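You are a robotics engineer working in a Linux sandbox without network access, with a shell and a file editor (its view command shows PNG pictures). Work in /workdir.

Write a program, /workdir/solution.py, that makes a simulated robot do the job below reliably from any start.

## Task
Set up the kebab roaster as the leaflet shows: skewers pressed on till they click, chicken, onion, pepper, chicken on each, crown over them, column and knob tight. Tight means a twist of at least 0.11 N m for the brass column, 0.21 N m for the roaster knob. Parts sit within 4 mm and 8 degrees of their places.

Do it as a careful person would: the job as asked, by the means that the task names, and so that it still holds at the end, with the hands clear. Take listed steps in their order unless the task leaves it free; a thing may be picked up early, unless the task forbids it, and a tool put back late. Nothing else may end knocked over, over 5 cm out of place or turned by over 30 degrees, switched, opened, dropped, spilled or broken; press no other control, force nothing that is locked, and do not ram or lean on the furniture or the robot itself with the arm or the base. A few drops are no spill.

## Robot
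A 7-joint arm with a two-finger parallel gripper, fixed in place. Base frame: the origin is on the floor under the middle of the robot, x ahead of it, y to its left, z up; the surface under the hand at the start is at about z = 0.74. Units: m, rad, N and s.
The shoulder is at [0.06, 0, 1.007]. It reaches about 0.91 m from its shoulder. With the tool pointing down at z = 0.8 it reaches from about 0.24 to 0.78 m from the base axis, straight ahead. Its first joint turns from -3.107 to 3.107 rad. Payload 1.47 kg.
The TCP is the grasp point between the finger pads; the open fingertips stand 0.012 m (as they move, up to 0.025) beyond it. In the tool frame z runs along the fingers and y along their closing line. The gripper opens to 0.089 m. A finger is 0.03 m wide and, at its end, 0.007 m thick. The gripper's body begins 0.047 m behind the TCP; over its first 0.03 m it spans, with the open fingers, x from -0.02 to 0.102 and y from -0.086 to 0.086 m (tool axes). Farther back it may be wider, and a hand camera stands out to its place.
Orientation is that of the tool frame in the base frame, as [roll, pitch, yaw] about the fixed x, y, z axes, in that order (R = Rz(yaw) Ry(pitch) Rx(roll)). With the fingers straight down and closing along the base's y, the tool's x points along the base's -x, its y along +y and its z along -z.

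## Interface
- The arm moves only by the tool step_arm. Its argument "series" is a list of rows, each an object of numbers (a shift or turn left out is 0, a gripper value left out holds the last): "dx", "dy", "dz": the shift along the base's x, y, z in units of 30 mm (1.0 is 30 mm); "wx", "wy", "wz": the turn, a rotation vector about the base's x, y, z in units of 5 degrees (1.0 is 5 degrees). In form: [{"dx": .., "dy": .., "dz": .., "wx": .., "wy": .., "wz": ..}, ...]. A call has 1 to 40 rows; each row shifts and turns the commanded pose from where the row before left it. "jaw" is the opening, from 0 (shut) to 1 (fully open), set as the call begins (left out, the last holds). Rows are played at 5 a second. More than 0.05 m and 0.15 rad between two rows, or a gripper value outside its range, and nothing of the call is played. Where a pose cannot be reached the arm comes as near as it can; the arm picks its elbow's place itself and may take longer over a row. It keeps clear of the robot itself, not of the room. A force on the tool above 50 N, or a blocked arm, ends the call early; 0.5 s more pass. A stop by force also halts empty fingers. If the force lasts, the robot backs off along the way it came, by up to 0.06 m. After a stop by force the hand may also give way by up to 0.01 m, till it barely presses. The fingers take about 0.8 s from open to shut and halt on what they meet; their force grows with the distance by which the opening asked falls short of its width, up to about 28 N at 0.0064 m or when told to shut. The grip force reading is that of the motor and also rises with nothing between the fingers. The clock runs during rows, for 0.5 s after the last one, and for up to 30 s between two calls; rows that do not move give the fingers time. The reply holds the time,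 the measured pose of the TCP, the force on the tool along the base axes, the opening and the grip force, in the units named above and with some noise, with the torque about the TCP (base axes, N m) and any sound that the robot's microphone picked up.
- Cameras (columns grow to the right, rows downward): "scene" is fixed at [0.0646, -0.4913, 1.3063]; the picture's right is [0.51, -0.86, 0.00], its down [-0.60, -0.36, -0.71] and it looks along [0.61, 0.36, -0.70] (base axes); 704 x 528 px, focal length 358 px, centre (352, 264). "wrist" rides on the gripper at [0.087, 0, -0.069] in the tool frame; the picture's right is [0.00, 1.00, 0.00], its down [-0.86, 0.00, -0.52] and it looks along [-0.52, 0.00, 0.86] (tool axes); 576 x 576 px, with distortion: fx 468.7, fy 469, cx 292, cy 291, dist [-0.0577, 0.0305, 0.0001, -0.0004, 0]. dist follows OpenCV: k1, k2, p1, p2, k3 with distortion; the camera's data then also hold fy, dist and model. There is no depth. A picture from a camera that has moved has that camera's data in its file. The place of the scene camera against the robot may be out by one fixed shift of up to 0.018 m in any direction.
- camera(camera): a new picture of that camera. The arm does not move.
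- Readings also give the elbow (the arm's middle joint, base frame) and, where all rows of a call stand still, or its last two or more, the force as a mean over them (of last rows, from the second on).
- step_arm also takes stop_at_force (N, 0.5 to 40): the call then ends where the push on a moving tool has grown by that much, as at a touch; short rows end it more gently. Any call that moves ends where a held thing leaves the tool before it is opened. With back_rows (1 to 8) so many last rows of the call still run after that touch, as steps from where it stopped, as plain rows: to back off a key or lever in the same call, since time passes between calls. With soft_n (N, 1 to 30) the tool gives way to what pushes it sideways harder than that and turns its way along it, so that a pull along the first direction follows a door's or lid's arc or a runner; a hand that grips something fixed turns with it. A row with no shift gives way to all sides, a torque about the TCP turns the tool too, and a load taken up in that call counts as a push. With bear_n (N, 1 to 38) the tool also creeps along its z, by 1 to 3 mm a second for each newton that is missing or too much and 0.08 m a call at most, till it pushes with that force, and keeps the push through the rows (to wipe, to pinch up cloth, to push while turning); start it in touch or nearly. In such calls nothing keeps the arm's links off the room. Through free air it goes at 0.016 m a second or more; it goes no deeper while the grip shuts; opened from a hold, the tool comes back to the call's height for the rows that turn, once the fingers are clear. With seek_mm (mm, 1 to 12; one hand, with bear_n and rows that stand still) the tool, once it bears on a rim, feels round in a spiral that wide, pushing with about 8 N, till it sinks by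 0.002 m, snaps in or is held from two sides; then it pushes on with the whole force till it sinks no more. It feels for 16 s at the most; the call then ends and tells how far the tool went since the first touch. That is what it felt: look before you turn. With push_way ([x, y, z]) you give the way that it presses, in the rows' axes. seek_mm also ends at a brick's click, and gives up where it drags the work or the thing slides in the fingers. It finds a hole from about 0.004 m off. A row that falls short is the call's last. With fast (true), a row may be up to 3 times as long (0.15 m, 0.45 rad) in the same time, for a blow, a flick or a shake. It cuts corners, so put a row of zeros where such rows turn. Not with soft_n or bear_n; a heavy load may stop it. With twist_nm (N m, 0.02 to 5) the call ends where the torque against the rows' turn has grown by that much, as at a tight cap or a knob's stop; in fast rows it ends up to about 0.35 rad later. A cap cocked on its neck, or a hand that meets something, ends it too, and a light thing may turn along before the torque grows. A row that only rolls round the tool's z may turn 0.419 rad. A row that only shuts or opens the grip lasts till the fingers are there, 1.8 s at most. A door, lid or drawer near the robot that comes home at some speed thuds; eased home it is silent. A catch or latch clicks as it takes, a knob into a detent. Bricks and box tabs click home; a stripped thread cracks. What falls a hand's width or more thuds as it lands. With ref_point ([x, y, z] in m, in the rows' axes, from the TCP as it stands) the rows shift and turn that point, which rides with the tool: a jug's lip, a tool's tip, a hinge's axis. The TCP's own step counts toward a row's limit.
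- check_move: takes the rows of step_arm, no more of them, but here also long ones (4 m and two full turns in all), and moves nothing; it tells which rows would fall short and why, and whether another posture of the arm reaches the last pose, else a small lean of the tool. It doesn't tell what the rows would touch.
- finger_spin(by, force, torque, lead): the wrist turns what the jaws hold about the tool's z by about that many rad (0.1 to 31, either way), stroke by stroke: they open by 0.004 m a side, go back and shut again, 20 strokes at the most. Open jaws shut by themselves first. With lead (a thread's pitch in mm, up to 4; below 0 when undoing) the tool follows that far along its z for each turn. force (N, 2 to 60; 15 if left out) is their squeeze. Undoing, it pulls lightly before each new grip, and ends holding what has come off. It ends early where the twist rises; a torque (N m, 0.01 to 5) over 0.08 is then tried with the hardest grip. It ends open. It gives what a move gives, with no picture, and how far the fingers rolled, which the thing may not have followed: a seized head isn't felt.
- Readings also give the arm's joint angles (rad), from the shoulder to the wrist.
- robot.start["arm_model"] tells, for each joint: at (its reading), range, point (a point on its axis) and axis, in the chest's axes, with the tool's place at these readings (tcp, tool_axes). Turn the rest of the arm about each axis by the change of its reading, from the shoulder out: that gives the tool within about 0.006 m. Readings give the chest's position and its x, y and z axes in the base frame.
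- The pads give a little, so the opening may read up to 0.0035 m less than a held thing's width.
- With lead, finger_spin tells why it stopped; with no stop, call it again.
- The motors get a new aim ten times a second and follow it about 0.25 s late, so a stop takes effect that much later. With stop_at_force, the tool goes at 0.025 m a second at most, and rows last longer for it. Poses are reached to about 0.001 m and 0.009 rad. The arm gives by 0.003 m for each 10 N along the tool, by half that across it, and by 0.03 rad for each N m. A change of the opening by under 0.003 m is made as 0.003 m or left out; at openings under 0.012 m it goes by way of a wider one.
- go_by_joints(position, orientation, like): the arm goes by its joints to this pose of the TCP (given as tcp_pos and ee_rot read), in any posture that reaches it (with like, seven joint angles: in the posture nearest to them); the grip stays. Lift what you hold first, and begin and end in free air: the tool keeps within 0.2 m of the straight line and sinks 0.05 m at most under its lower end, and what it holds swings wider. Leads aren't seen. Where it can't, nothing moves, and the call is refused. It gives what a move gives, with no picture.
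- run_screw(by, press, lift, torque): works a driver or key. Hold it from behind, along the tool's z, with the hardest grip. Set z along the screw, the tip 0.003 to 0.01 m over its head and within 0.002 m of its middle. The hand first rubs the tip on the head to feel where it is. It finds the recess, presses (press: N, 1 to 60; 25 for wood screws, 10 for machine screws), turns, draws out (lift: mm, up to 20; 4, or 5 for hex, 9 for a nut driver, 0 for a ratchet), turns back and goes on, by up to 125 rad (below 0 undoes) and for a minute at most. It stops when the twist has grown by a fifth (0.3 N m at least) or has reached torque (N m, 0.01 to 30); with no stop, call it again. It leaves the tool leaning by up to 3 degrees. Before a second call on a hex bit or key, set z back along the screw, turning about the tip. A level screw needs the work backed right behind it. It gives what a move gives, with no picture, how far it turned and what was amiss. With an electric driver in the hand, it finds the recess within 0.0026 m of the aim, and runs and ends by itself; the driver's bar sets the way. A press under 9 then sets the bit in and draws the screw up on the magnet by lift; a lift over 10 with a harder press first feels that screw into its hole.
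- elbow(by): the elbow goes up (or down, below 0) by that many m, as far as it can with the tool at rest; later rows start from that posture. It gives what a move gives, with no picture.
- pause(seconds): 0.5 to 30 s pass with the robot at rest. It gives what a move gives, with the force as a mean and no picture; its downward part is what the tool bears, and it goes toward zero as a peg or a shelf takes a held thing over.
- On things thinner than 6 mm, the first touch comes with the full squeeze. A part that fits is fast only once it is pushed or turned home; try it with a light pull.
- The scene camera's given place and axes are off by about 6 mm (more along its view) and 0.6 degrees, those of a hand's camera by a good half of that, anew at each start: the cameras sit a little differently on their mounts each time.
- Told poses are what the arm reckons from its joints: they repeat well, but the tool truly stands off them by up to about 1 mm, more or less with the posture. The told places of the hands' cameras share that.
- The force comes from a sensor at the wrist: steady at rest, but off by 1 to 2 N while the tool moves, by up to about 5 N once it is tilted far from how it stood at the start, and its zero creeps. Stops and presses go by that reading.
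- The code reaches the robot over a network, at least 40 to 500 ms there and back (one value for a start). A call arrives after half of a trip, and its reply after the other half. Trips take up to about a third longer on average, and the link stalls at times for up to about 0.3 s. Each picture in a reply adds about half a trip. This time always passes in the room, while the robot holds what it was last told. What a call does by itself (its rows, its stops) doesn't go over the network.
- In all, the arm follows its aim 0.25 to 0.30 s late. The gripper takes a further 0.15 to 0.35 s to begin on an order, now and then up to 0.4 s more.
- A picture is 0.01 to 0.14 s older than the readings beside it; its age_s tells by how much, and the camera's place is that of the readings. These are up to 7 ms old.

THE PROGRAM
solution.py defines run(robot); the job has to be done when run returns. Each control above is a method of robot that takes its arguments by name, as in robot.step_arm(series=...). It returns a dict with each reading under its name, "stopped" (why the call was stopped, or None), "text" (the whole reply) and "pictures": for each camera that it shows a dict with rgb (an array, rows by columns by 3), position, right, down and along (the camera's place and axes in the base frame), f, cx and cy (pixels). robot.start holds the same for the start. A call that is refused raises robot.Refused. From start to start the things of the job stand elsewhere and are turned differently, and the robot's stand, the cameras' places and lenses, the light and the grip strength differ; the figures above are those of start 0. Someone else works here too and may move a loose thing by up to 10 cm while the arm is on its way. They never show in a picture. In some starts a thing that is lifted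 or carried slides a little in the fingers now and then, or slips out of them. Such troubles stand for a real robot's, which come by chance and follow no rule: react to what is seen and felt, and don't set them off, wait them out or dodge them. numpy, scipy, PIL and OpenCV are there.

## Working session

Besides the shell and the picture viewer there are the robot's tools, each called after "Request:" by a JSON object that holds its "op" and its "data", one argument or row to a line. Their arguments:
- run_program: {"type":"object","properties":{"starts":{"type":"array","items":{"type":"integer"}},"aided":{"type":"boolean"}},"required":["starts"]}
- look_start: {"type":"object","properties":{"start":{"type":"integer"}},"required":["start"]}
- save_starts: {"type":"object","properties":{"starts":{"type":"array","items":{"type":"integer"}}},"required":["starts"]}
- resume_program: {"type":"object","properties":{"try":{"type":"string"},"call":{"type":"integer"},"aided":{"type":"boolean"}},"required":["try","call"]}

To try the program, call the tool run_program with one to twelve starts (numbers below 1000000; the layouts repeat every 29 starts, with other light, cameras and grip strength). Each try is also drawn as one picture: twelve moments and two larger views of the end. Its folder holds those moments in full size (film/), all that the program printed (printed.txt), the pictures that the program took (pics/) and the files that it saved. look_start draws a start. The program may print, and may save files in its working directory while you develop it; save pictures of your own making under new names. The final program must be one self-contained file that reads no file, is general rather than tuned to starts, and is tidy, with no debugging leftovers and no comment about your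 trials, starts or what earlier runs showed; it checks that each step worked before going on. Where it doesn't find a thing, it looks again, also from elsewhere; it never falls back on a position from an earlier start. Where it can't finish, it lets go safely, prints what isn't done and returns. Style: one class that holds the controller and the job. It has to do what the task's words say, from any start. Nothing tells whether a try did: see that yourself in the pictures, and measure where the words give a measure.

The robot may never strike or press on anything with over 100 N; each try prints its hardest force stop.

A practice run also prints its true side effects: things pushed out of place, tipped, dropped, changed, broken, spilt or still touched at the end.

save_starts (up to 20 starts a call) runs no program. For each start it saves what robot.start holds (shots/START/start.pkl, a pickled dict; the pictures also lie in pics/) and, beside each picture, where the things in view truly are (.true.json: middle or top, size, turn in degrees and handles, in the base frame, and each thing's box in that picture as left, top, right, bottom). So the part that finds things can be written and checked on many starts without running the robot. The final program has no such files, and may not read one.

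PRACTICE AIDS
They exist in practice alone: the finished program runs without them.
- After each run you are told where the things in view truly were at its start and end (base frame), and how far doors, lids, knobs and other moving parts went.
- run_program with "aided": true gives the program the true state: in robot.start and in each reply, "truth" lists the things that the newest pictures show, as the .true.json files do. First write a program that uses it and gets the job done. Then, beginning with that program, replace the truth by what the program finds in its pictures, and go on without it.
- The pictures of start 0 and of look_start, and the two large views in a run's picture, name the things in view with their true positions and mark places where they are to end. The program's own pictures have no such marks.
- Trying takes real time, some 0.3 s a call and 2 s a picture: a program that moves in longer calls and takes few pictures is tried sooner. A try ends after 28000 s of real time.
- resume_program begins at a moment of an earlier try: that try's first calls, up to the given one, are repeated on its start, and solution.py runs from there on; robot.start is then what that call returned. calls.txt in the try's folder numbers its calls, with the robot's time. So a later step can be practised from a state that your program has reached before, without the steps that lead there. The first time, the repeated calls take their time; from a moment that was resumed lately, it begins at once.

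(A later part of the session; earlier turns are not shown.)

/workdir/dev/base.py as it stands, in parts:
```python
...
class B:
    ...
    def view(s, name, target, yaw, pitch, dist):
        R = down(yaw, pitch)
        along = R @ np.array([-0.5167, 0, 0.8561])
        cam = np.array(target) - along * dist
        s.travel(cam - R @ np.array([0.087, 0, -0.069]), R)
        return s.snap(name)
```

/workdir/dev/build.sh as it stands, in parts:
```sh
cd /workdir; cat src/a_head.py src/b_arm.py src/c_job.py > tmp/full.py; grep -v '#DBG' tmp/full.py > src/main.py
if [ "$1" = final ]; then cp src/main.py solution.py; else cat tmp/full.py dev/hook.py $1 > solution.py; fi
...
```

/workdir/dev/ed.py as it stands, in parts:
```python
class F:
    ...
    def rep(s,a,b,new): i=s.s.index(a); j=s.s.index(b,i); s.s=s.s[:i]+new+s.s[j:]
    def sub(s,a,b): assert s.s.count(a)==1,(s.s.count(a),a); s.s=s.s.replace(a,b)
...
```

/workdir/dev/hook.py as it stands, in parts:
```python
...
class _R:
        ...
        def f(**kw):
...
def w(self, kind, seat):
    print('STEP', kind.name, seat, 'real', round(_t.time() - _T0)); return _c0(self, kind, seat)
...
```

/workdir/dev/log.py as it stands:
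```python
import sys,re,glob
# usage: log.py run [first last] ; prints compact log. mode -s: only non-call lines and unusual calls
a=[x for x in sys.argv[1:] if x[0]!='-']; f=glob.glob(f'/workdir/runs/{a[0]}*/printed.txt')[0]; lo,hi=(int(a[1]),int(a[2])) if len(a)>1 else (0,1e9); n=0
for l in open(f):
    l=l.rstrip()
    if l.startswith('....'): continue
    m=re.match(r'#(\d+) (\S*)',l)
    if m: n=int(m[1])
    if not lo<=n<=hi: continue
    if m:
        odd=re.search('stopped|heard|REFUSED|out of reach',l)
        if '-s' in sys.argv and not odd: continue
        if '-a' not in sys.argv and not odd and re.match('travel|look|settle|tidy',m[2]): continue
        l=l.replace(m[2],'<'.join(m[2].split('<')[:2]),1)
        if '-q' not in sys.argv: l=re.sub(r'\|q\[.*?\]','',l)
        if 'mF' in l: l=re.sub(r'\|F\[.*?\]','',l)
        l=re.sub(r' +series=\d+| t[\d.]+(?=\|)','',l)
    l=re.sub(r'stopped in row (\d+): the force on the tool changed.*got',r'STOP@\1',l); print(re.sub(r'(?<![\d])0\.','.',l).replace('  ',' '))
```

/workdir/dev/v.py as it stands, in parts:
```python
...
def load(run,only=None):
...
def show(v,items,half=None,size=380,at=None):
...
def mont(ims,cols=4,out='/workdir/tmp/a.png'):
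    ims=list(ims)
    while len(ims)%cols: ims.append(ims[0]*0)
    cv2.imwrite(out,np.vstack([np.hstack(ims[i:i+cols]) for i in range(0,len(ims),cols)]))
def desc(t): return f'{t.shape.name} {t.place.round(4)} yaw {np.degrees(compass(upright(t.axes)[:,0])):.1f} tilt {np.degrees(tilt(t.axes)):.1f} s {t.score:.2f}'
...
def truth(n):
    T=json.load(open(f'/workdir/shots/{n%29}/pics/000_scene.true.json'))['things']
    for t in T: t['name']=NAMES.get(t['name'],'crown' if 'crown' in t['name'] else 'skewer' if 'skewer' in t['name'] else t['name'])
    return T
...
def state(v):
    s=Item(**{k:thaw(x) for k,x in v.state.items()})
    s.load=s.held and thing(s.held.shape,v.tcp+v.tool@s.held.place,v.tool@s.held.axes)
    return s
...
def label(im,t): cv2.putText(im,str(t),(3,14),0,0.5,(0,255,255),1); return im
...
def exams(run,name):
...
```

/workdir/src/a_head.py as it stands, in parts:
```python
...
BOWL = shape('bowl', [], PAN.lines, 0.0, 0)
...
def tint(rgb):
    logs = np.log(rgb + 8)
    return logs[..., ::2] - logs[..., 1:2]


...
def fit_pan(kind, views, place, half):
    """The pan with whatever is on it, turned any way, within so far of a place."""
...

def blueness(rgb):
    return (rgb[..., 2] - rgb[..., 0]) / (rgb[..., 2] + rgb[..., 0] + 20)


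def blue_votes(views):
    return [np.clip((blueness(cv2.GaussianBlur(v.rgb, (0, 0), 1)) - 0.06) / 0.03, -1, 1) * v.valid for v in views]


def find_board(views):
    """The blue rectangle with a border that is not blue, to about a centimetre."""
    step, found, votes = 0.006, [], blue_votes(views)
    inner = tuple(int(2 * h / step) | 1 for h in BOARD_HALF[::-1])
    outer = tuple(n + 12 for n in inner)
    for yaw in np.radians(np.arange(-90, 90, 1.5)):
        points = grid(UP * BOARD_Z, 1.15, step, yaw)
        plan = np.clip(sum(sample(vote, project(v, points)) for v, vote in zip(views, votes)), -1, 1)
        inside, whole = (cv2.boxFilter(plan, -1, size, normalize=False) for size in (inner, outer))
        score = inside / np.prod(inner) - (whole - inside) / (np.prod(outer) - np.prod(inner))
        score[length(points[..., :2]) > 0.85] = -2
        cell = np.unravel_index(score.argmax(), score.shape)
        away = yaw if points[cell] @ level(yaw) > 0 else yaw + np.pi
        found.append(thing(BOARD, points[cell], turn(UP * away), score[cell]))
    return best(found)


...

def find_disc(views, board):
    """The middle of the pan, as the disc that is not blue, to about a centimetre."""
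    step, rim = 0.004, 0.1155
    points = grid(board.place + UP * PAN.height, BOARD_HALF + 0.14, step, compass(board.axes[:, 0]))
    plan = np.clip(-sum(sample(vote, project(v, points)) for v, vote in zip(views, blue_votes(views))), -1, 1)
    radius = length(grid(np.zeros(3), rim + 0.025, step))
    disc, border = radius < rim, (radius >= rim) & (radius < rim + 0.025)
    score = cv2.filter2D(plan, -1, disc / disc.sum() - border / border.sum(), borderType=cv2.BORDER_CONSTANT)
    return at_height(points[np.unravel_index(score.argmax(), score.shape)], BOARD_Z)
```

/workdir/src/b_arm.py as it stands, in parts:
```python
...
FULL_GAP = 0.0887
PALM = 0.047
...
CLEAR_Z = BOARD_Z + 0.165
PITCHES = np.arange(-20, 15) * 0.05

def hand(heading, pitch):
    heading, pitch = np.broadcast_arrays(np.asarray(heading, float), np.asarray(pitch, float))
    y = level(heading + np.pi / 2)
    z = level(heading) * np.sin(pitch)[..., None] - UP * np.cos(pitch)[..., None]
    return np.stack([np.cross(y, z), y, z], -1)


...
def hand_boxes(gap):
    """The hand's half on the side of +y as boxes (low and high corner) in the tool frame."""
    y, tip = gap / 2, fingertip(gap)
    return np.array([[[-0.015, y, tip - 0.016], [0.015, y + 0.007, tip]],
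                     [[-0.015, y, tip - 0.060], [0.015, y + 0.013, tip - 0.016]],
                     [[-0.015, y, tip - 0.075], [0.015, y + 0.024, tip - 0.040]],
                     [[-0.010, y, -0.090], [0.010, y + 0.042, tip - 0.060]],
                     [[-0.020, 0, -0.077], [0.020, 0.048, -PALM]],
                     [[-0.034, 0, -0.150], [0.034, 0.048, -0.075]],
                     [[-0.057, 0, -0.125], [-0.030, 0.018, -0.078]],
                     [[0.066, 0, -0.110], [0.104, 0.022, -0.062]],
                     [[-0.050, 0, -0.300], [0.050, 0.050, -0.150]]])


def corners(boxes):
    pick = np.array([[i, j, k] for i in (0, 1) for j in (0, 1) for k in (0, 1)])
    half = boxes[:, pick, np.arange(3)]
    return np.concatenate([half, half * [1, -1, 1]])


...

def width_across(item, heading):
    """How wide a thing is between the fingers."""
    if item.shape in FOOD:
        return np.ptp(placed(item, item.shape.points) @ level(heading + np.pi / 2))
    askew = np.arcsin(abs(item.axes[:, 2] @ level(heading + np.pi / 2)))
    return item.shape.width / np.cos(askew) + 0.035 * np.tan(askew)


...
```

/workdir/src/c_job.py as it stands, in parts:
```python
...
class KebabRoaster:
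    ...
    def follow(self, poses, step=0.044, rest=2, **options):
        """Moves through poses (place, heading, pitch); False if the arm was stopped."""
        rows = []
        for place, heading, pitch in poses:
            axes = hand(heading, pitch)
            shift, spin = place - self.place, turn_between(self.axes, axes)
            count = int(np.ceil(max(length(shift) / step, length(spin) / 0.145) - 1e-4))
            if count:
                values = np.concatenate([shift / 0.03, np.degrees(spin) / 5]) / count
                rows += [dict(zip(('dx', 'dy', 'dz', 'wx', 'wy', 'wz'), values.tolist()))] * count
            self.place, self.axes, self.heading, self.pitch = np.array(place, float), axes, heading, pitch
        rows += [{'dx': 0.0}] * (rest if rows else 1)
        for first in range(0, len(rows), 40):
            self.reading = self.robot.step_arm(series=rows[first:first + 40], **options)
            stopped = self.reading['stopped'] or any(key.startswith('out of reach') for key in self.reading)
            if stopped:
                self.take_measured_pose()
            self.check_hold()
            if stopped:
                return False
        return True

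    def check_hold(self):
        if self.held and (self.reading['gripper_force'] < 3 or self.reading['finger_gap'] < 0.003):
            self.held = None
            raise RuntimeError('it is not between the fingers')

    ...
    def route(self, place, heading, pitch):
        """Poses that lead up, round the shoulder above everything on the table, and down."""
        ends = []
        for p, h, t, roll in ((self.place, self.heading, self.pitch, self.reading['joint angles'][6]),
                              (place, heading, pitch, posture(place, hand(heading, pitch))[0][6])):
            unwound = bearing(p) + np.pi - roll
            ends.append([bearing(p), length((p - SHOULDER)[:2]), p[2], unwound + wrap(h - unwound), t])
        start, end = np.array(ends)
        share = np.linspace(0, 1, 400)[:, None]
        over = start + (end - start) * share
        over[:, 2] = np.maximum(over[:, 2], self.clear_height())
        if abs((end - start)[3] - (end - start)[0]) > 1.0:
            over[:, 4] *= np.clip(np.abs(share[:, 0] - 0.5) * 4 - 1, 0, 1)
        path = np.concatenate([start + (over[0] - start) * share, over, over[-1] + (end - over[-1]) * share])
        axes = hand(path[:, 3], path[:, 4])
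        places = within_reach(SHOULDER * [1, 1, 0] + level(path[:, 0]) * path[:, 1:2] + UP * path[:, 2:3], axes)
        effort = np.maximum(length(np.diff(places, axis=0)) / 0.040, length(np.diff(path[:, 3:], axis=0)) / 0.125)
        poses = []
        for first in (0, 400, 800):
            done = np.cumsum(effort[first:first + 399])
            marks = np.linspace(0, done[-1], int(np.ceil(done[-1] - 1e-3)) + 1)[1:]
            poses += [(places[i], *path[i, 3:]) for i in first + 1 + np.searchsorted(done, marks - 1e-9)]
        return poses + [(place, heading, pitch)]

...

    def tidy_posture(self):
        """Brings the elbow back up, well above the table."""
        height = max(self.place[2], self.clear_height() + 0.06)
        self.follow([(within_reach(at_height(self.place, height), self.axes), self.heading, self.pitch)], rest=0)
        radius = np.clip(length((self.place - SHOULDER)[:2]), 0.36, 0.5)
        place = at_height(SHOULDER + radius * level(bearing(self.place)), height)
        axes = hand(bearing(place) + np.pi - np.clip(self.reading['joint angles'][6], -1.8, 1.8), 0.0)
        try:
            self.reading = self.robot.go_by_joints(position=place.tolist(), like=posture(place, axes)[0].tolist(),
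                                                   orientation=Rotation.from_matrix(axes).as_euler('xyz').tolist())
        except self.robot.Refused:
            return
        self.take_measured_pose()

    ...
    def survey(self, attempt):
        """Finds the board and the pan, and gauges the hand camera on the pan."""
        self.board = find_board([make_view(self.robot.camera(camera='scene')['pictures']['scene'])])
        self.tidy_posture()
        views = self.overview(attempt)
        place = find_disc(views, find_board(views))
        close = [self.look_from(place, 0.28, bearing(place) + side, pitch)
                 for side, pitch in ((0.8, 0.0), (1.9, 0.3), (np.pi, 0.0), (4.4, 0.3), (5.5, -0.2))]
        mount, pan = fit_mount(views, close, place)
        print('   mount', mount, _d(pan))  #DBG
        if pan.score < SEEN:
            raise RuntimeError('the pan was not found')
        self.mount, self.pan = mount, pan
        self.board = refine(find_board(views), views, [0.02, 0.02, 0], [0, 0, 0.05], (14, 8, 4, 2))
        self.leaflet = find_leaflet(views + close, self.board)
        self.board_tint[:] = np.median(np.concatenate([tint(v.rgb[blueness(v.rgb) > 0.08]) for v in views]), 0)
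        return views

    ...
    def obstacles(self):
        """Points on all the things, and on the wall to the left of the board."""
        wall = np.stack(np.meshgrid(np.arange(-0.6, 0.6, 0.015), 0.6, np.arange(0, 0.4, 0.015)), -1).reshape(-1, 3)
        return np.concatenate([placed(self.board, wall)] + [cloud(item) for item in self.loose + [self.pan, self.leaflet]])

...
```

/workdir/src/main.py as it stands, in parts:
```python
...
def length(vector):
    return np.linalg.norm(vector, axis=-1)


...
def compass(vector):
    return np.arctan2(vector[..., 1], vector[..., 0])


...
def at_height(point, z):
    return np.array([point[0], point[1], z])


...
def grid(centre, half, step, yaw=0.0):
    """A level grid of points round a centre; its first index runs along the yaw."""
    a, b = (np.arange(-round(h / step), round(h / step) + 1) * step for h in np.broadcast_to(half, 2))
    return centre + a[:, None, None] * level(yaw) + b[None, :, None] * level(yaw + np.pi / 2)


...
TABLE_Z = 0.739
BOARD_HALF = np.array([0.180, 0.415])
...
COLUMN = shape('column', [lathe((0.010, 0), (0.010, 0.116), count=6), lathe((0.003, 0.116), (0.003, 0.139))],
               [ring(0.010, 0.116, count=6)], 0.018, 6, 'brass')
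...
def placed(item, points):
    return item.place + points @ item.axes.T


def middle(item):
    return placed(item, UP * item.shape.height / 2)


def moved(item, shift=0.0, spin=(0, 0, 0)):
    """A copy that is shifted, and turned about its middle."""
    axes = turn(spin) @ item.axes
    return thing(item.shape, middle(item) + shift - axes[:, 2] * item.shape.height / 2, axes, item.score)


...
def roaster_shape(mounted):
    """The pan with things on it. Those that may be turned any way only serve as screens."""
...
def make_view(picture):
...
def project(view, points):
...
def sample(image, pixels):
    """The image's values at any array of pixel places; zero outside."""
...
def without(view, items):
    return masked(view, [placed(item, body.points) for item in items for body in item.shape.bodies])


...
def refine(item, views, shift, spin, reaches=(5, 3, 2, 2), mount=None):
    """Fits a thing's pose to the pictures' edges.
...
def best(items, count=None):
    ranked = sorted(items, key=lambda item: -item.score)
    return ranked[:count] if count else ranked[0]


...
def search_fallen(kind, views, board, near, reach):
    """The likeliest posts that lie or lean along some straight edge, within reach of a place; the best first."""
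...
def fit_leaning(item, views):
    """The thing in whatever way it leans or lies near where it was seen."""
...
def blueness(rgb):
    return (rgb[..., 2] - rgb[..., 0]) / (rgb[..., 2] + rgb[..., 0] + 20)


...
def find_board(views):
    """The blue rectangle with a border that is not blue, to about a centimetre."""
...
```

Request:
{"op": "save_starts", "data": {
  "starts": [1000,1001,1002,1003,1004,1005,1006,1007,1008,1009,1010,1011,1012,1013,1014,1015,1016,1017,1018,1019]
}}

```text
shots/1000: start.pkl, pics/000_scene.true.json, pics/000_wrist.true.json
shots/1001: start.pkl, pics/000_scene.true.json, pics/000_wrist.true.json
shots/1002: start.pkl, pics/000_scene.true.json, pics/000_wrist.true.json
shots/1003: start.pkl, pics/000_scene.true.json, pics/000_wrist.true.json
shots/1004: start.pkl, pics/000_scene.true.json, pics/000_wrist.true.json
shots/1005: start.pkl, pics/000_scene.true.json, pics/000_wrist.true.json
shots/1006: start.pkl, pics/000_scene.true.json, pics/000_wrist.true.json
shots/1007: start.pkl, pics/000_scene.true.json, pics/000_wrist.true.json
shots/1008: start.pkl, pics/000_scene.true.json, pics/000_wrist.true.json
shots/1009: start.pkl, pics/000_scene.true.json, pics/000_wrist.true.json
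shots/1010: start.pkl, pics/000_scene.true.json, pics/000_wrist.true.json
shots/1011: start.pkl, pics/000_scene.true.json, pics/000_wrist.true.json
shots/1012: start.pkl, pics/000_scene.true.json, pics/000_wrist.true.json
shots/1013: start.pkl, pics/000_scene.true.json, pics/000_wrist.true.json
shots/1014: start.pkl, pics/000_scene.true.json, pics/000_wrist.true.json
shots/1015: start.pkl, pics/000_scene.true.json, pics/000_wrist.true.json
shots/1016: start.pkl, pics/000_scene.true.json, pics/000_wrist.true.json
shots/1017: start.pkl, pics/000_scene.true.json, pics/000_wrist.true.json
shots/1018: start.pkl, pics/000_scene.true.json, pics/000_wrist.true.json
shots/1019: start.pkl, pics/000_scene.true.json, pics/000_wrist.true.json
```

```bash
cd /workdir/dev; cat > t.py <<'E'
from v import *
from multiprocessing import Pool
import os
def sv(f):
    d=json.load(open(f[:-3]+'json')); d['rgb']=cv2.imread(f)[:,:,::-1]; return make_view(d)
def votes(views,pc=97,off=0.1):
    blues=[blueness(cv2.GaussianBlur(v.rgb,(0,0),2)) for v in views]
    lim=np.percentile(blues,pc)-off
    return [np.clip((b-lim)/0.03,-1,1)*v.valid for b,v in zip(blues,views)]
def one(f):
    v=sv(f); n=int(re.findall(r'(\d+)/pics',f)[0]); b=blueness(cv2.GaussianBlur(v.rgb,(0,0),2))
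    M.blue_votes=votes
    bo=find_board([v]); T=[t for t in truth(n) if t['name']=='pan'][0]
    on=sample(b.astype(np.float32),project(v,placed(bo,grid(np.zeros(3),BOARD_HALF-0.02,0.01).reshape(-1,3))))
    return n%29,f"{n} s {bo.score:.2f} {bo.place[:2]} {np.degrees(compass(bo.axes[:,0])):.0f} p50 {np.median(b):.2f} p97 {np.percentile(b,97):.2f} on {np.percentile(on,50):.2f}"
with Pool(2) as P:
    R=sorted(P.map(one,glob.glob('/workdir/shots/*/pics/000_scene.png')+glob.glob('/workdir/runs/01[56]*/pics/000_scene.png')))
for k in range(29): print(k,' | '.join(l for j,l in R if j==k).replace('0.','.'))
E
time python3 t.py
```

```text
0 0 s 1.42 [ .47   -.0717] 2 p50 -.04 p97 .14 on .13 | 1015 s 1.48 [ .446  -.0723] 2 p50 -.05 p97 .13 on .12
1 1 s 1.35 [.5228 .0223] -2 p50 .00 p97 .21 on .20 | 1016 s 1.35 [.5045 .0108] -2 p50 -.08 p97 .11 on .07 | 146 s 1.27 [.522 .012] 0 p50 -.03 p97 .20 on .16
2 1017 s 1.43 [.3437 .3776] 45 p50 -.03 p97 .18 on .16 | 147 s 1.69 [.3479 .3649] 45 p50 -.03 p97 .08 on .12 | 2 s 1.42 [.3437 .3521] 45 p50 .01 p97 .21 on .20
3 1018 s 1.49 [.4178 .3965] 44 p50 -.00 p97 .17 on .19 | 148 s 1.42 [.4031 .3521] 45 p50 -.02 p97 .19 on .18 | 3 s 1.52 [.3988 .3479] 45 p50 -.05 p97 .08 on .07
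4 1019 s 1.48 [.3012 .3776] 45 p50 -.08 p97 .13 on .12 | 4 s 1.47 [.3309 .3988] 45 p50 -.08 p97 .14 on .12
5 5 s 1.47 [ .4568 -.0241] 2 p50 -.04 p97 .13 on .13
6 6 s 1.44 [.4921 .3734] 45 p50 -.09 p97 .12 on .11
7 152 s 1.52 [.4602 .3954] 44 p50 -.03 p97 .13 on .14 | 7 s 1.45 [.4767 .378 ] 44 p50 -.05 p97 .17 on .16
8 153 s 1.41 [.3497 .4208] 46 p50 .01 p97 .24 on .20 | 8 s 1.48 [.3564 .4582] 45 p50 -.02 p97 .17 on .16
9 154 s 1.47 [.3617 .4509] 46 p50 -.05 p97 .16 on .15 | 9 s 1.43 [.3564 .4412] 45 p50 -.03 p97 .19 on .18
10 10 s 1.43 [.4582 .2546] 45 p50 -.01 p97 .20 on .20 | 155 s 1.45 [.4794 .2588] 45 p50 -.02 p97 .22 on .21
11 11 s 1.40 [.3734 .3734] 45 p50 -.05 p97 .18 on .13 | 156 s 1.42 [.3818 .3818] 45 p50 -.06 p97 .16 on .15
12 12 s 1.44 [.3818 .314 ] 45 p50 -.05 p97 .16 on .15 | 157 s 1.47 [.3903 .314 ] 45 p50 -.03 p97 .17 on .16
13 13 s 1.42 [.5144 .3558] 44 p50 .01 p97 .22 on .21 | 158 s 1.46 [.5006 .3224] 45 p50 .00 p97 .21 on .20
14 1000 s 1.41 [.4158 .28  ] 45 p50 -.04 p97 .17 on .13 | 14 s 1.52 [.4073 .314 ] 45 p50 -.05 p97 .11 on .12 | 159 s 1.42 [.4106 .2821] 44 p50 -.04 p97 .18 on .17
15 1001 s 1.50 [.437  .3012] 45 p50 -.03 p97 .18 on .17 | 15 s 1.47 [.4158 .3055] 45 p50 -.07 p97 .15 on .11 | 160 s 1.44 [.4327 .2885] 45 p50 -.04 p97 .15 on .12
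16 1002 s 1.46 [.4158 .314 ] 45 p50 -.05 p97 .12 on .11 | 16 s 1.38 [.4031 .3097] 45 p50 -.02 p97 .19 on .17 | 161 s 1.45 [.4205 .3123] 46 p50 -.08 p97 .12 on .11
17 1003 s 1.46 [.5091 .3479] 45 p50 -.04 p97 .17 on .16 | 17 s 1.39 [.4879 .3691] 45 p50 -.01 p97 .20 on .19
18 1004 s 1.35 [.4582 .3309] 45 p50 -.01 p97 .19 on .16 | 163 s 1.47 [.4324 .3424] 46 p50 -.09 p97 .08 on .10 | 18 s 1.39 [.4624 .3437] 45 p50 -.01 p97 .20 on .19
19 1005 s 1.36 [ .4601 -.066 ] 3 p50 -.02 p97 .20 on .19 | 19 s 1.38 [ .4576 -.054 ] 2 p50 -.00 p97 .20 on .20
20 1006 s 1.45 [.3819 .321 ] 44 p50 -.02 p97 .17 on .17 | 165 s 1.41 [.3695 .3341] 44 p50 .04 p97 .25 on .23 | 20 s 1.49 [.378  .3339] 44 p50 -.09 p97 .07 on .08
21 1007 s 1.49 [.3437 .4115] 45 p50 -.04 p97 .18 on .17 | 21 s 1.46 [.3776 .4115] 45 p50 -.05 p97 .15 on .14
22 1008 s 1.42 [.45  .036] 0 p50 -.03 p97 .19 on .18 | 167 s 1.36 [.45 .03] 0 p50 -.07 p97 .13 on .13 | 22 s 1.37 [.468 .006] 0 p50 -.04 p97 .18 on .17
23 1009 s 1.36 [ .4986 -.017 ] 2 p50 -.02 p97 .20 on .18 | 168 s 1.52 [ .498 -.042] 0 p50 -.03 p97 .13 on .13 | 23 s 1.47 [ .492 -.036] 0 p50 -.00 p97 .18 on .16
24 1010 s 1.44 [.4074 .3247] 46 p50 -.08 p97 .15 on .14 | 169 s 1.47 [.4118 .3206] 46 p50 -.06 p97 .14 on .12 | 24 s 1.42 [.4246 .3167] 46 p50 -.03 p97 .19 on .17
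25 1011 s 1.38 [.546 .072] 0 p50 -.01 p97 .21 on .18 | 170 s 1.42 [.552 .072] 0 p50 -.06 p97 .14 on .13 | 25 s 1.44 [.564 .102] 0 p50 -.01 p97 .20 on .20
26 1012 s 1.36 [ .438 -.144] 0 p50 -.00 p97 .21 on .20 | 171 s 1.47 [ .444 -.132] 0 p50 .01 p97 .22 on .21 | 26 s 1.33 [ .4244 -.1629] 2 p50 .02 p97 .21 on .21
27 1013 s 1.40 [ .444 -.108] 0 p50 .04 p97 .23 on .23 | 27 s 1.51 [ .4601 -.0781] -2 p50 -.05 p97 .13 on .11
28 1014 s 1.45 [.3467 .3741] 46 p50 -.04 p97 .18 on .17 | 28 s 1.53 [.3267 .3861] 45 p50 .00 p97 .16 on .17
real	0m51.248s
user	1m36.457s
sys	0m0.628s
```

```bash
cd /workdir/dev && cat > t.py <<'E'
from v import *
ims=[]
for r in ['015_start146','015_start147','015_start153','015_start158','016_start161','016_start165','016_start170','016_start171']:
    txt=open(f'/workdir/runs/{r}/printed.txt').read()
    calls=[int(m) for m in re.findall(r'#(\d+) look<look_from<(?:<listcomp>|overview)',txt)][:3]
    V=load(r,calls); b=refine(find_board(V),V,[0.02,0.02,0],[0,0,0.05],(14,8,4,2))
    P=grid(at_height(b.place,TABLE_Z),(0.4,0.8),0.0027,compass(b.axes[:,0]))[::-1,::-1]
    W=[sample(v.valid,project(v,P))/(1e-3+length(project(v,P)-288)**4) for v in V]
    im=(sum(sample(v.rgb,project(v,P))*w[...,None] for v,w in zip(V,W))/(sum(W)[...,None]+1e-20)).astype(np.uint8)[:,:,::-1].copy()
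    for y in (.55,.6,.65): x=int((0.8-y)/.0027); im[::4,x]=(0,0,255)
    ims.append(label(im,r))
mont(ims,2)
E
python3 t.py
```

```text
(no output)
```

View /workdir/tmp/a.png

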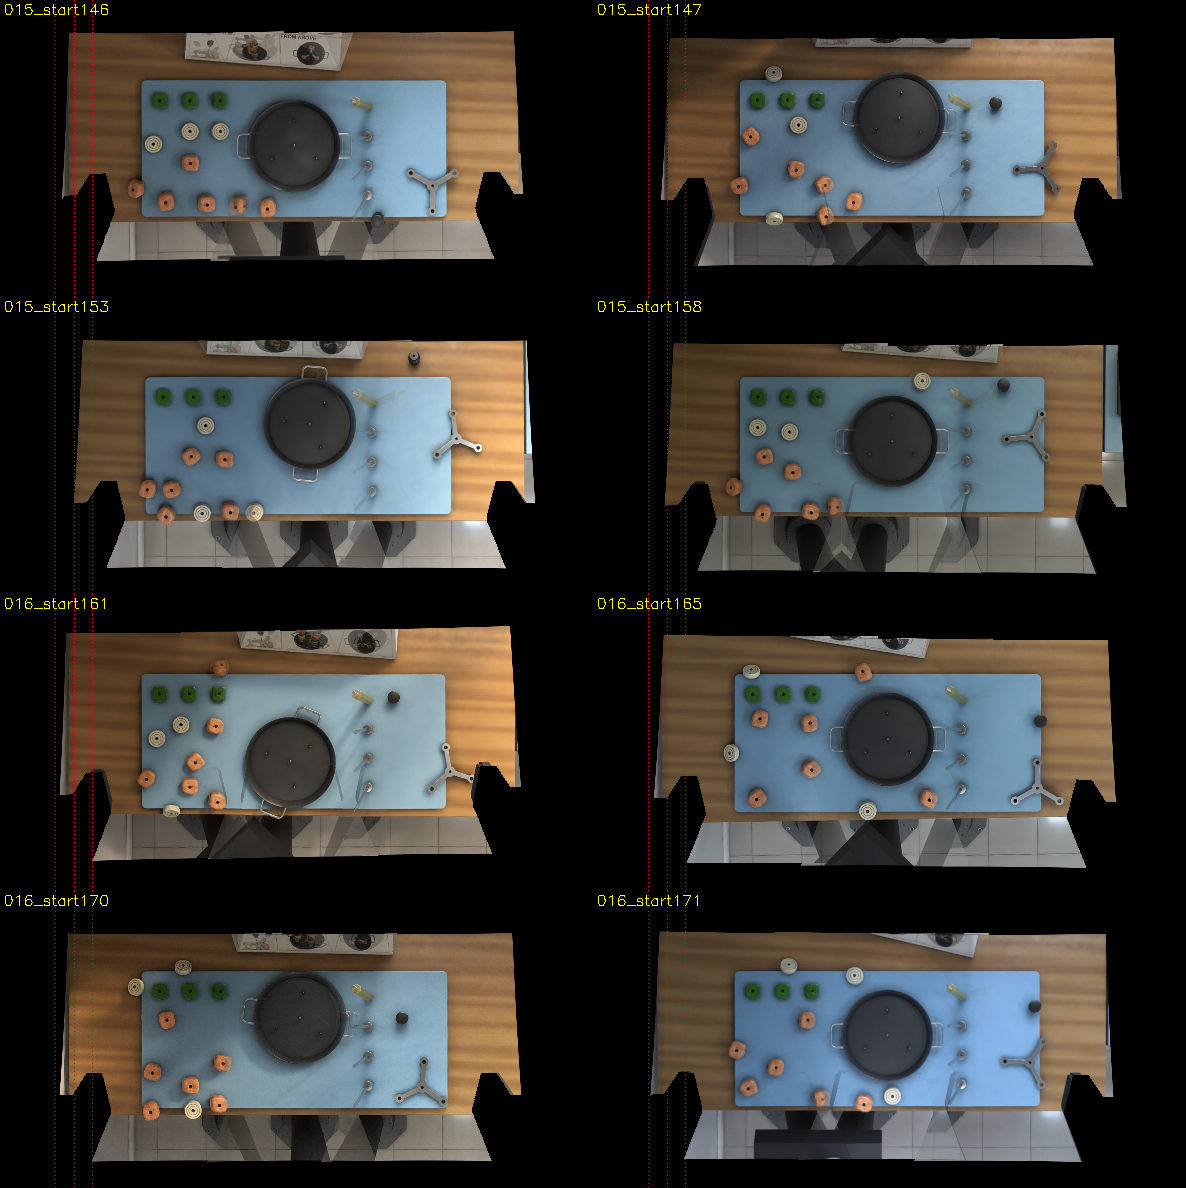

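```bash
cd /workdir/dev && cat ed.py && cat > e.py <<'E'
from ed import F
with F('a_head.py') as f:
    f.rep('def blueness(rgb):','def find_board(views):','''def blue_votes(views):
    """For each view, how far its pixels are among the bluest, from -1 to 1, whatever the light's colour."""
    pictures = np.array([cv2.GaussianBlur(view.rgb, (0, 0), 2) for view in views])
    blueness = (pictures[..., 2] - pictures[..., 0]) / (pictures[..., 2] + pictures[..., 0] + 20)
    votes = np.clip((blueness - np.percentile(blueness, 97.5) + 0.1) / 0.03, -1, 1)
    return np.float32(votes * [view.valid for view in views])


''')
    f.s=f.s[:f.s.index('def find_disc')]+'''def tint_of_board(views, board):
    points = grid(board.place, BOARD_HALF - 0.02, 0.005, compass(board.axes[:, 0]))
    pixels = [project(view, points) for view in views]
    return np.median(np.concatenate([tint(sample(v.rgb, p))[sample(v.valid, p) > 0.99] for v, p in zip(views, pixels)]), 0)
'''
with F('c_job.py') as f:
    f.sub("place = find_disc(views, find_board(views))","self.board = find_board(views)\n        place = fit_pan(BOWL, views, self.board.place, 0.17).place")
    f.sub("np.median(np.concatenate([tint(v.rgb[blueness(v.rgb) > 0.08]) for v in views]), 0)","tint_of_board(views, self.board)")
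E
python3 e.py; grep -n "def find_board" -B12 -A3 ../src/a_head.py
```

```text
class F:
    def __init__(s,p): s.p='/workdir/src/'+p; s.s=open(s.p).read()
    def rep(s,a,b,new): i=s.s.index(a); j=s.s.index(b,i); s.s=s.s[:i]+new+s.s[j:]
    def sub(s,a,b): assert s.s.count(a)==1,(s.s.count(a),a); s.s=s.s.replace(a,b)
    def __enter__(s): return s
    def __exit__(s,e,*a):
        if not e: open(s.p,'w').write(s.s)
625-    pan.score = min(match(pan, [view])[0] for view in close)
626-    return mount, pan
627-
628-
629-def blue_votes(views):
630-    """For each view, how far its pixels are among the bluest, from -1 to 1, whatever the light's colour."""
631-    pictures = np.array([cv2.GaussianBlur(view.rgb, (0, 0), 2) for view in views])
632-    blueness = (pictures[..., 2] - pictures[..., 0]) / (pictures[..., 2] + pictures[..., 0] + 20)
633-    votes = np.clip((blueness - np.percentile(blueness, 97.5) + 0.1) / 0.03, -1, 1)
634-    return np.float32(votes * [view.valid for view in views])
635-
636-
637:def find_board(views):
638-    """The blue rectangle with a border that is not blue, to about a centimetre."""
639-    step, found, votes = 0.006, [], blue_votes(views)
640-    inner = tuple(int(2 * h / step) | 1 for h in BOARD_HALF[::-1])
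```

```bash
cd /workdir; python3 dev/log.py 016_start165 37 210 | grep -v -e '^  pan' -e 'stock [pcok][ehrn]' | cut -c1-200 | head -90;  python3 dev/log.py 016_start165 437 500 | grep -v -e '^  pan' -e 'stock [pcok][ehrn]' | cut -c1-230
```

```text
#37 line_up<slide_on jaw=1.0|[.3857,.3464,.9578]|mF[.85,.05,-.71]|T[.04,.11,.0]|gap.0888|gf.1|heard: thud
Setback with the column: it is not between the fingers.
  CONFIRM column [ . -.  2.5] .01
  CONFIRM column [-. -. 20.4] -.0
  CONFIRM column [ . -. 20.5] -.01
  stock column 1 [.57 .27 .26]
  stock skewer 3 [.62 .57 .48 .19 .17]
  examine moved 23 column [.3953 .3946 .754 ] yaw -14 tilt .0 s .05 | column [.3768 .4705 .7891] yaw -171 tilt 100.6 s .76
  choose 5.89 [.389 .401 .79 1.746 .6  .034 .009]
  again [ .9757 -.8669] .36
#60 rise<lower stop_at_force=8|[.3888,.4011,.7893]|F[1.4,.1,.5]|T[-.04,.16,.12]|gap.0343|gf.0
#66 set_gap<close_on jaw=.0|[.3891,.4004,.7893]|mF[1.24,.01,.33]|T[.04,.16,.11]|gap.0208|gf27.9
#67 rise<lift stop_at_force=7|[.3896,.4003,.8196]|F[1.0,.0,-2.5]|T[-.06,.11,.07]|gap.0208|gf27.9
  choose .09 [.527 .115 .784 2.094 .416 .035 .025]
#69 rise<lower stop_at_force=4|[.5297,.1161,.8046]|F[2.3,-.8,-3.1]|T[.0,.1,-.03]|gap.0208|gf27.6|STOP@3
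#70 set_gap<let_go jaw=.392|[.5298,.1164,.8049]|mF[1.31,-.3,-.47]|T[.01,.14,.05]|gap.0347|gf.1
#71 rise<let_go|[.5295,.1163,.8357]|F[1.1,-.1,-.1]|T[.03,.16,.05]|gap.0347|gf.1
  examine moved 31 column [.5404 .1194 .754 ] yaw 12 tilt .0 s .10 | column [.5166 .1894 .7623] yaw -159 tilt 90.1 s .68
  choose 4.61 [.538 .12 .785 1.865 .65 .034 .012]
  again [-.4051 .2053] .3
#80 rise<lower stop_at_force=8|[.5375,.1208,.786]|F[1.7,.1,.4]|T[-.03,.19,.15]|gap.0337|gf.1
#84 set_gap<close_on jaw=.0|[.5372,.1207,.785]|mF[1.6,.07,.1]|T[-.02,.21,.17]|gap.0208|gf27.8
#85 rise<lift stop_at_force=7|[.5372,.1197,.8154]|F[1.5,.4,-2.3]|T[-.12,.16,.13]|gap.0208|gf28.2
  held [-43.5  .  61.7] [52.8 -. ] .00 | [-43.9  .6 61.3] [52.8 -.1] .30
  choose .98 [ .37  .361 .834 2.443 -.922 .032 .038]
  held [-43.9  .6 61.3] [52.8 -.1] .30 | [-44.  .6 61.2] [52.8 -.2] .30
#94 rise<lower stop_at_force=4|[.3708,.3606,.8497]|F[.5,-1.2,-2.2]|T[.19,.14,.08]|gap.0182|gf28.2|STOP@3
#95 rise<lower stop_at_force=7|[.3702,.3615,.8488]|F[.2,-1.8,-.2]|T[.1,.06,.08]|gap.0182|gf28.1|STOP@4
#96 rise<slide_on|[.3701,.3614,.8521]|F[.2,-1.3,-2.5]|T[.17,.09,.1]|gap.0182|gf27.9
#102 rise<lower stop_at_force=4|[.3692,.361,.8485]|F[.5,-1.1,-2.6]|T[.15,.11,.07]|gap.0182|gf27.7|STOP@4
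#103 rise<lower stop_at_force=7|[.3693,.3614,.8485]|F[.6,-1.6,.2]|T[.11,.1,.06]|gap.0182|gf28.0|STOP@3
#104 rise<slide_on|[.3691,.3611,.8526]|F[.7,-1.1,-2.8]|T[.13,.11,.04]|gap.0182|gf27.1
#108 rise<lower stop_at_force=4|[.3706,.3594,.8487]|F[.4,-1.1,-2.9]|T[.13,.08,.08]|gap.0182|gf27.7|STOP@4
#109 rise<lower stop_at_force=7|[.3706,.3598,.8485]|F[-.1,-1.4,.1]|T[.09,.09,.06]|gap.0182|gf27.5|STOP@4
#110 rise<slide_on|[.3705,.3595,.853]|F[.3,-1.2,-2.6]|T[.15,.09,.08]|gap.0182|gf28.1
#114 rise<lower stop_at_force=4|[.3684,.3627,.8488]|F[.6,-1.2,-2.4]|T[.17,.14,.06]|gap.0182|gf28.1|STOP@4
#115 rise<lower stop_at_force=7|[.3681,.3625,.8487]|F[.5,-1.7,.0]|T[.1,.08,.06]|gap.0182|gf28.3|STOP@3
#116 rise<slide_on|[.3679,.3625,.8526]|F[.4,-1.3,-3.0]|T[.14,.07,.09]|gap.0182|gf27.6
#121 rise<lower stop_at_force=4|[.3719,.3587,.8467]|F[1.3,-2.3,-2.6]|T[.13,.04,.11]|gap.0182|gf28.4|STOP@4
#122 rise<lower stop_at_force=7|[.3715,.3593,.8349]|F[1.4,-2.1,-2.1]|T[.12,.02,.11]|gap.0182|gf27.6
#123 set_gap<let_go jaw=.363|[.3715,.3594,.8351]|mF[.46,-1.55,-.53]|T[.14,.05,.11]|gap.0323|gf.0
#124 rise<let_go|[.3711,.3584,.8652]|F[.4,-1.1,.0]|T[.1,.04,.06]|gap.0323|gf.0
  CONFIRM column [-.3 .1 2.9] .09
  CONFIRM column [-.3 .1 2.3] .06
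  CONFIRM column [-.3 .1 2.6] .06
Setback with the column: it did not stay on.
  CONFIRM column [-.4 .2 3.5] .09
  CONFIRM column [-.1 .  2.3] .07
  CONFIRM column [-.2 .1 2.6] .07
  stock column 1 [.65 .3 .2 ]
  stock skewer 3 [.65 .55 .53 .18 .17]
  examine moved 1 column [.3919 .3433 .754 ] yaw 17 tilt .0 s .33 | column [.3921 .3431 .8992] yaw 41 tilt 179.7 s .76
  choose 13.8 [.387 .349 .843 5.482 .7  .034 .044]
  again [-.6623 -.5534] .58
#152 rise<lower stop_at_force=8|[.3864,.3489,.8423]|F[.5,-.4,.0]|T[.05,.07,.0]|gap.0343|gf.1
#158 set_gap<close_on jaw=.0|[.3857,.3483,.844]|mF[.38,-1.16,-.05]|T[.14,.06,.05]|gap.0182|gf27.9
#159 rise<lift stop_at_force=7|[.386,.3482,.8736]|F[.3,-.7,-2.9]|T[.08,.04,.02]|gap.0182|gf28.1
  choose .75 [ .625 .217 .783 1.745 -.87  .032 .017]
#162 rise<lower stop_at_force=4|[.6242,.2169,.7818]|F[.3,-1.1,-3.0]|T[.09,.03,.0]|gap.0182|gf28.3
#163 set_gap<let_go jaw=.363|[.6245,.2167,.7822]|mF[.38,-1.24,-1.34]|T[.05,.05,-.04]|gap.0323|gf.0
#164 rise<let_go|[.624,.2164,.812]|F[.5,-1.6,-1.0]|T[.04,.04,-.03]|gap.0323|gf.0
  examine moved 26 column [.626 .228 .754] yaw 33 tilt .0 s .08 | column [.6403 .1577 .7625] yaw -173 tilt 90.0 s .71
  choose 4.22 [ .627 .232 .782 1.753 -1.   .034 .029]
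  again [-.1575 -.4088] .44
#173 rise<lower stop_at_force=8|[.6262,.2318,.7818]|F[.4,-1.5,-1.0]|T[-.01,.01,-.02]|gap.0337|gf.0
#175 set_gap<close_on jaw=.0|[.6265,.2309,.7821]|mF[.24,-1.52,-1.07]|T[.0,-.01,.06]|gap.0208|gf27.5
#176 rise<lift stop_at_force=7|[.6263,.2306,.8115]|F[.5,-1.2,-3.6]|T[.04,.04,-.05]|gap.0208|gf27.7
  held [23.8 -. 73.6] [-32.6  . ] .00 | [24.  .2 73.7] [-32.6  . ] .40
  choose .05 [.399 .332 .837 2.269 .569 .032 .037]
  held [24.  .2 73.7] [-32.6  . ] .40 | [24.  .2 73.7] [-32.6  . ] .38
#185 rise<lower stop_at_force=4|[.4002,.332,.8524]|F[.8,-.1,-2.9]|T[-.02,.07,.04]|gap.0201|gf28.0|STOP@3
#186 rise<lower stop_at_force=7|[.4005,.332,.8523]|F[.9,.0,-2.8]|T[-.04,.08,.05]|gap.0201|gf27.8|STOP@4
#187 rise<slide_on|[.4005,.3319,.8558]|F[1.3,.2,-2.7]|T[-.06,.12,.08]|gap.0201|gf27.9
#191 rise<lower stop_at_force=4|[.3987,.3326,.8522]|F[1.2,.2,-2.7]|T[-.07,.12,.08]|gap.0201|gf27.9|STOP@3
#192 rise<lower stop_at_force=7|[.3993,.3326,.8523]|F[1.5,.2,-2.9]|T[-.06,.16,.1]|gap.0201|gf28.0|STOP@4
#193 rise<slide_on|[.3993,.3327,.8558]|F[1.1,.3,-2.9]|T[-.07,.11,.08]|gap.0201|gf28.2
#199 rise<lower stop_at_force=4|[.4005,.3305,.8524]|F[1.1,-.2,-2.3]|T[-.04,.09,.06]|gap.0201|gf27.9|STOP@4
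#200 rise<lower stop_at_force=7|[.4008,.3309,.8523]|F[1.2,.1,-3.1]|T[-.03,.13,.07]|gap.0201|gf27.8|STOP@3
#201 rise<slide_on|[.3999,.3304,.8558]|F[1.3,.2,-3.1]|T[-.05,.14,.08]|gap.0201|gf27.6
#203 rise<lower stop_at_force=4|[.3989,.3337,.8382]|F[.7,.5,-.3]|T[.0,.19,.09]|gap.0201|gf27.9
#204 set_gap<let_go jaw=.384|[.3988,.3336,.8372]|mF[.92,.06,.29]|T[.02,.15,.05]|gap.0343|gf.5
#205 rise<let_go|[.3983,.3335,.8667]|F[1.2,.1,-.3]|T[.01,.17,.07]|gap.0343|gf.1|heard: thud
  CONFIRM column [ . -. 12.9] .01
  CONFIRM column [ . -. 11.1] .01
#437 line_up<slide_on jaw=1.0|[.4225,.2712,1.0097]|mF[.48,.01,.15]|T[.02,.12,.0]|gap.0888|gf.1|heard: thud
Setback with the skewer: it is not between the fingers.
  CONFIRM skewer [-.1 -. -3.9] .01
  CONFIRM skewer [-. -. -3.5] .02
  CONFIRM skewer [ .1 -. -4. ] .03
  stock skewer 1 [.54 .42 .35]
  examine moved 4 skewer [.4369 .3434 .754 ] yaw -1 tilt .0 s .02 | skewer [.441 .279 .7718] yaw 170 tilt 94.9 s .45
  choose 13.18 [.45 .344 .786 4.577 .05 .015 .003]
  again [-.0043 -1.0919] .31
#462 rise<lower stop_at_force=8|[.45,.3446,.813]|F[.5,-.4,-.5]|T[.05,.09,-.01]|gap.0149|gf.0|STOP@3
Setback with the skewer: the fingers met something.
#463 rise<free_hand|[.4499,.3442,.8442]|F[.5,.0,-.4]|T[.0,.09,-.01]|gap.0149|gf.1
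  stock skewer 1 [.51 .36 .35]
  examine moved 3 skewer [.4585 .3411 .754 ] yaw -8 tilt .0 s .02 | skewer [.4378 .2767 .7707] yaw 162 tilt 93.4 s .46
  choose 12.39 [.443 .317 .788 4.574 .25 .015 .003]
  again [ .2761 -.0947] .41
#478 settle<grasp|[.448,.3213,.8346]|mF[-7.56,-12.99,50.54]|T[.07,.11,-.04]|gap.03|gf.6|stops so far: 1,the hardest at 57 N|stopped in row 3: the force on the tool passed its limit at 57 N (the readings are from after the stop); t
Setback with the skewer: the arm was stopped.
#479 rise<free_hand|[.4474,.3208,.8655]|F[.5,-.2,-.4]|T[.01,.08,-.02]|gap.0195|gf.0|stops so far: 1,the hardest at 57 N
  stock skewer 1 [.5 .34 .34]
  examine moved 0 skewer [.4372 .3594 .754 ] yaw -3 tilt .0 s .05 | skewer [.4379 .2781 .7717] yaw 179 tilt 95.1 s .50
  choose 11.71 [.444 .318 .788 4.571 .25 .015 .004]
  again [-.1672 -.7247] .41
#496 settle<grasp|[.4473,.3221,.834]|F[.0,.3,-.2]|T[-.02,.0,.0]|gap.0248|gf.0|stops so far: 2,the hardest at 58 N|stopped in row 2: the force on the tool passed its limit at 58 N (the readings are from after the stop); the command
Setback with the skewer: the arm was stopped.
#497 rise<free_hand|[.4479,.3212,.8654]|F[.3,-.5,-.1]|T[.08,.07,-.02]|gap.0205|gf.0|stops so far: 2,the hardest at 58 N
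```

```bash
cd /workdir/dev && cat > e.py <<'E'
from ed import F
with F('b_arm.py') as f:
    f.sub("[0.010, y + 0.042, tip - 0.060]","[0.010, y + 0.044, tip - 0.060]")
    f.sub("[0.020, 0.048, -PALM]","[0.020, 0.054, -PALM]")
    f.sub("[0.034, 0.048, -0.075]","[0.034, 0.054, -0.075]")
    f.sub('''def width_across(''','''def off_the_walls(board, places, axes):
    """The places, drawn back as far as the hand needs to pass the wall on the left and the leaflet behind."""
    points = places[:, None] + corners(hand_boxes(FULL_GAP)).reshape(-1, 3) @ axes.swapaxes(1, 2)
    back, left, height = np.moveaxis((points - board.place) @ board.axes, -1, 0)
    excess = np.stack([back - 0.21 - 0.57 * height, left - (WALL - 0.02)], -1).max(1)
    return places - np.maximum(excess, 0) @ board.axes[:, :2].T


def width_across(''')
    f.sub("PITCHES = ","WALL = 0.6  # to the left of the board's middle\nPITCHES = ")
with F('c_job.py') as f:
    f.sub('''        """Poses that lead up, round the shoulder above everything on the table, and down."""''','''        """Three lists of poses: up, round the shoulder above everything on the table, and down."""''')
    f.rep("        effort = np.maximum(length(np.diff(places","    def tidy_posture",'''        places[400:800] = off_the_walls(self.board, places[400:800], axes[400:800])
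        effort = np.maximum(length(np.diff(places, axis=0)) / 0.040, length(np.diff(path[:, 3:], axis=0)) / 0.125)
        legs = []
        for first in (0, 400, 800):
            done = np.cumsum(effort[first:first + 399])
            marks = np.linspace(0, done[-1], int(np.ceil(done[-1] - 1e-3)) + 1)[1:]
            legs.append([(places[i], *path[i, 3:]) for i in first + 1 + np.searchsorted(done, marks - 1e-9)])
        return legs

    def travel(self, place, heading, pitch, gap=None):
        """Goes to a pose from above; slowly and ready to stop once it is among the things."""
        options = {} if gap is None else {'jaw': float(min(gap / FULL_GAP, 1))}
        goal = [(place, heading, pitch)]
        for attempt in range(3):
            if attempt or abs(self.reading['joint angles'][2]) > 0.7:
                self.tidy_posture()
            up, over, down = self.route(place, heading, pitch)
            if down:
                there = self.follow(up + over, **options) and self.follow(down + goal, stop_at_force=8)
            else:
                there = self.follow(up + over + goal, **options)
            if there:
                return
            if not self.out_of_reach():
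                self.blocked.append((place, hand(heading, pitch)))
                raise RuntimeError('the hand met something')
        raise RuntimeError('the arm could not get there')

''')
    f.sub("any(key.startswith('out of reach') for key in self.reading)","self.out_of_reach()")
    f.sub("    def check_hold(self):","""    def out_of_reach(self):
        return any(key.startswith('out of reach') for key in self.reading)

    def check_hold(self):""")
    f.sub("np.arange(-0.6, 0.6, 0.015), 0.6,","np.arange(-0.6, 0.6, 0.015), WALL,")
E
python3 e.py; cd ..; grep -h -o -e 'out of reach[^|]*' -e 'stopped[^|]*' runs/01[1-6]*/printed.txt | sed 's/[0-9.]\+/N/g' | cut -c1-170 | sort | uniq -c | sort -rn | head -20; grep -h 'out of reach' runs/01[1-6]*/printed.txt | cut -c1-600 | head -3
```

```text
    233 stopped in row N: the force on the tool changed by as much as was asked; the commanded pose now lies on the row's line,as far along as the tool got
     36 stopped: the twist at the wrist rose to the torque asked for
     15 stopped in row N: the held thing left the tool; the commanded pose is now the measured one
     10 stopped in row N: the force on the tool passed its limit at N N (the readings are from after the stop); the commanded pose is now the measured one
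      3 stoppedN
      1 out of reach,approached as far as the arm can: row N (row N: the arm is stretched; short by N m and N rad)
#269 rise<free_hand<mount_part  series=2 t678.9|[0.1564,0.6028,1.0475]|F[0.5,0.3,-0.2]|T[-0.07,0.08,-0.02]|gap0.0|gf22.7|q[1.457,0.962,0.295,0.353,-0.485,2.037,-0.876]|out of reach,approached as far as the arm can: row 2 (row 2: the arm is stretched; short by 0.008 m and 0.0 rad)
```

```bash
cd /workdir/dev && sh build.sh >/dev/null 2>&1; cat build.sh; cat > t.py <<'E'
from v import *
ims=[]
for calls,p,k in exams('016_start165','column')[1:4]:
    V=load('016_start165',calls); s=state(V[0]); s.pan.shape=roaster_shape(s.mounted); V=[without(v,[s.pan]) for v in V]
    it=best([i for i in s.loose if i.shape is COLUMN])
    near=search_fallen(COLUMN,V,s.board,middle(it),0.08); f=fit_leaning(near[0],V)
    g=fit_leaning(moved(f,-f.axes[:,2]*0.023,f.axes[:,0]*np.pi),V)
    print(calls,desc(f),desc(g))
    ims+=[show(v,[f],0.1,330) for v in V]
mont(ims,3)
E
python3 t.py
```

```text
cd /workdir; cat src/a_head.py src/b_arm.py src/c_job.py > tmp/full.py; grep -v '#DBG' tmp/full.py > src/main.py
if [ "$1" = final ]; then cp src/main.py solution.py; else cat tmp/full.py dev/hook.py $1 > solution.py; fi
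python3 -c "import ast;ast.parse(open('solution.py').read())"
[53, 55, 57] column [0.3768 0.4705 0.7891] yaw -170.8 tilt 100.6 s 0.76 column [0.3966 0.3583 0.7679] yaw -109.2 tilt 79.5 s 0.69
[73, 75, 77] column [0.5166 0.1894 0.7623] yaw -158.6 tilt 90.1 s 0.68 column [0.5502 0.0787 0.7623] yaw -167.7 tilt 90.1 s 0.67
[144, 146, 148] column [0.3921 0.3431 0.8992] yaw 41.0 tilt 179.7 s 0.76 column [0.3918 0.3435 0.7829] yaw 17.8 tilt 0.3 s 0.65
```

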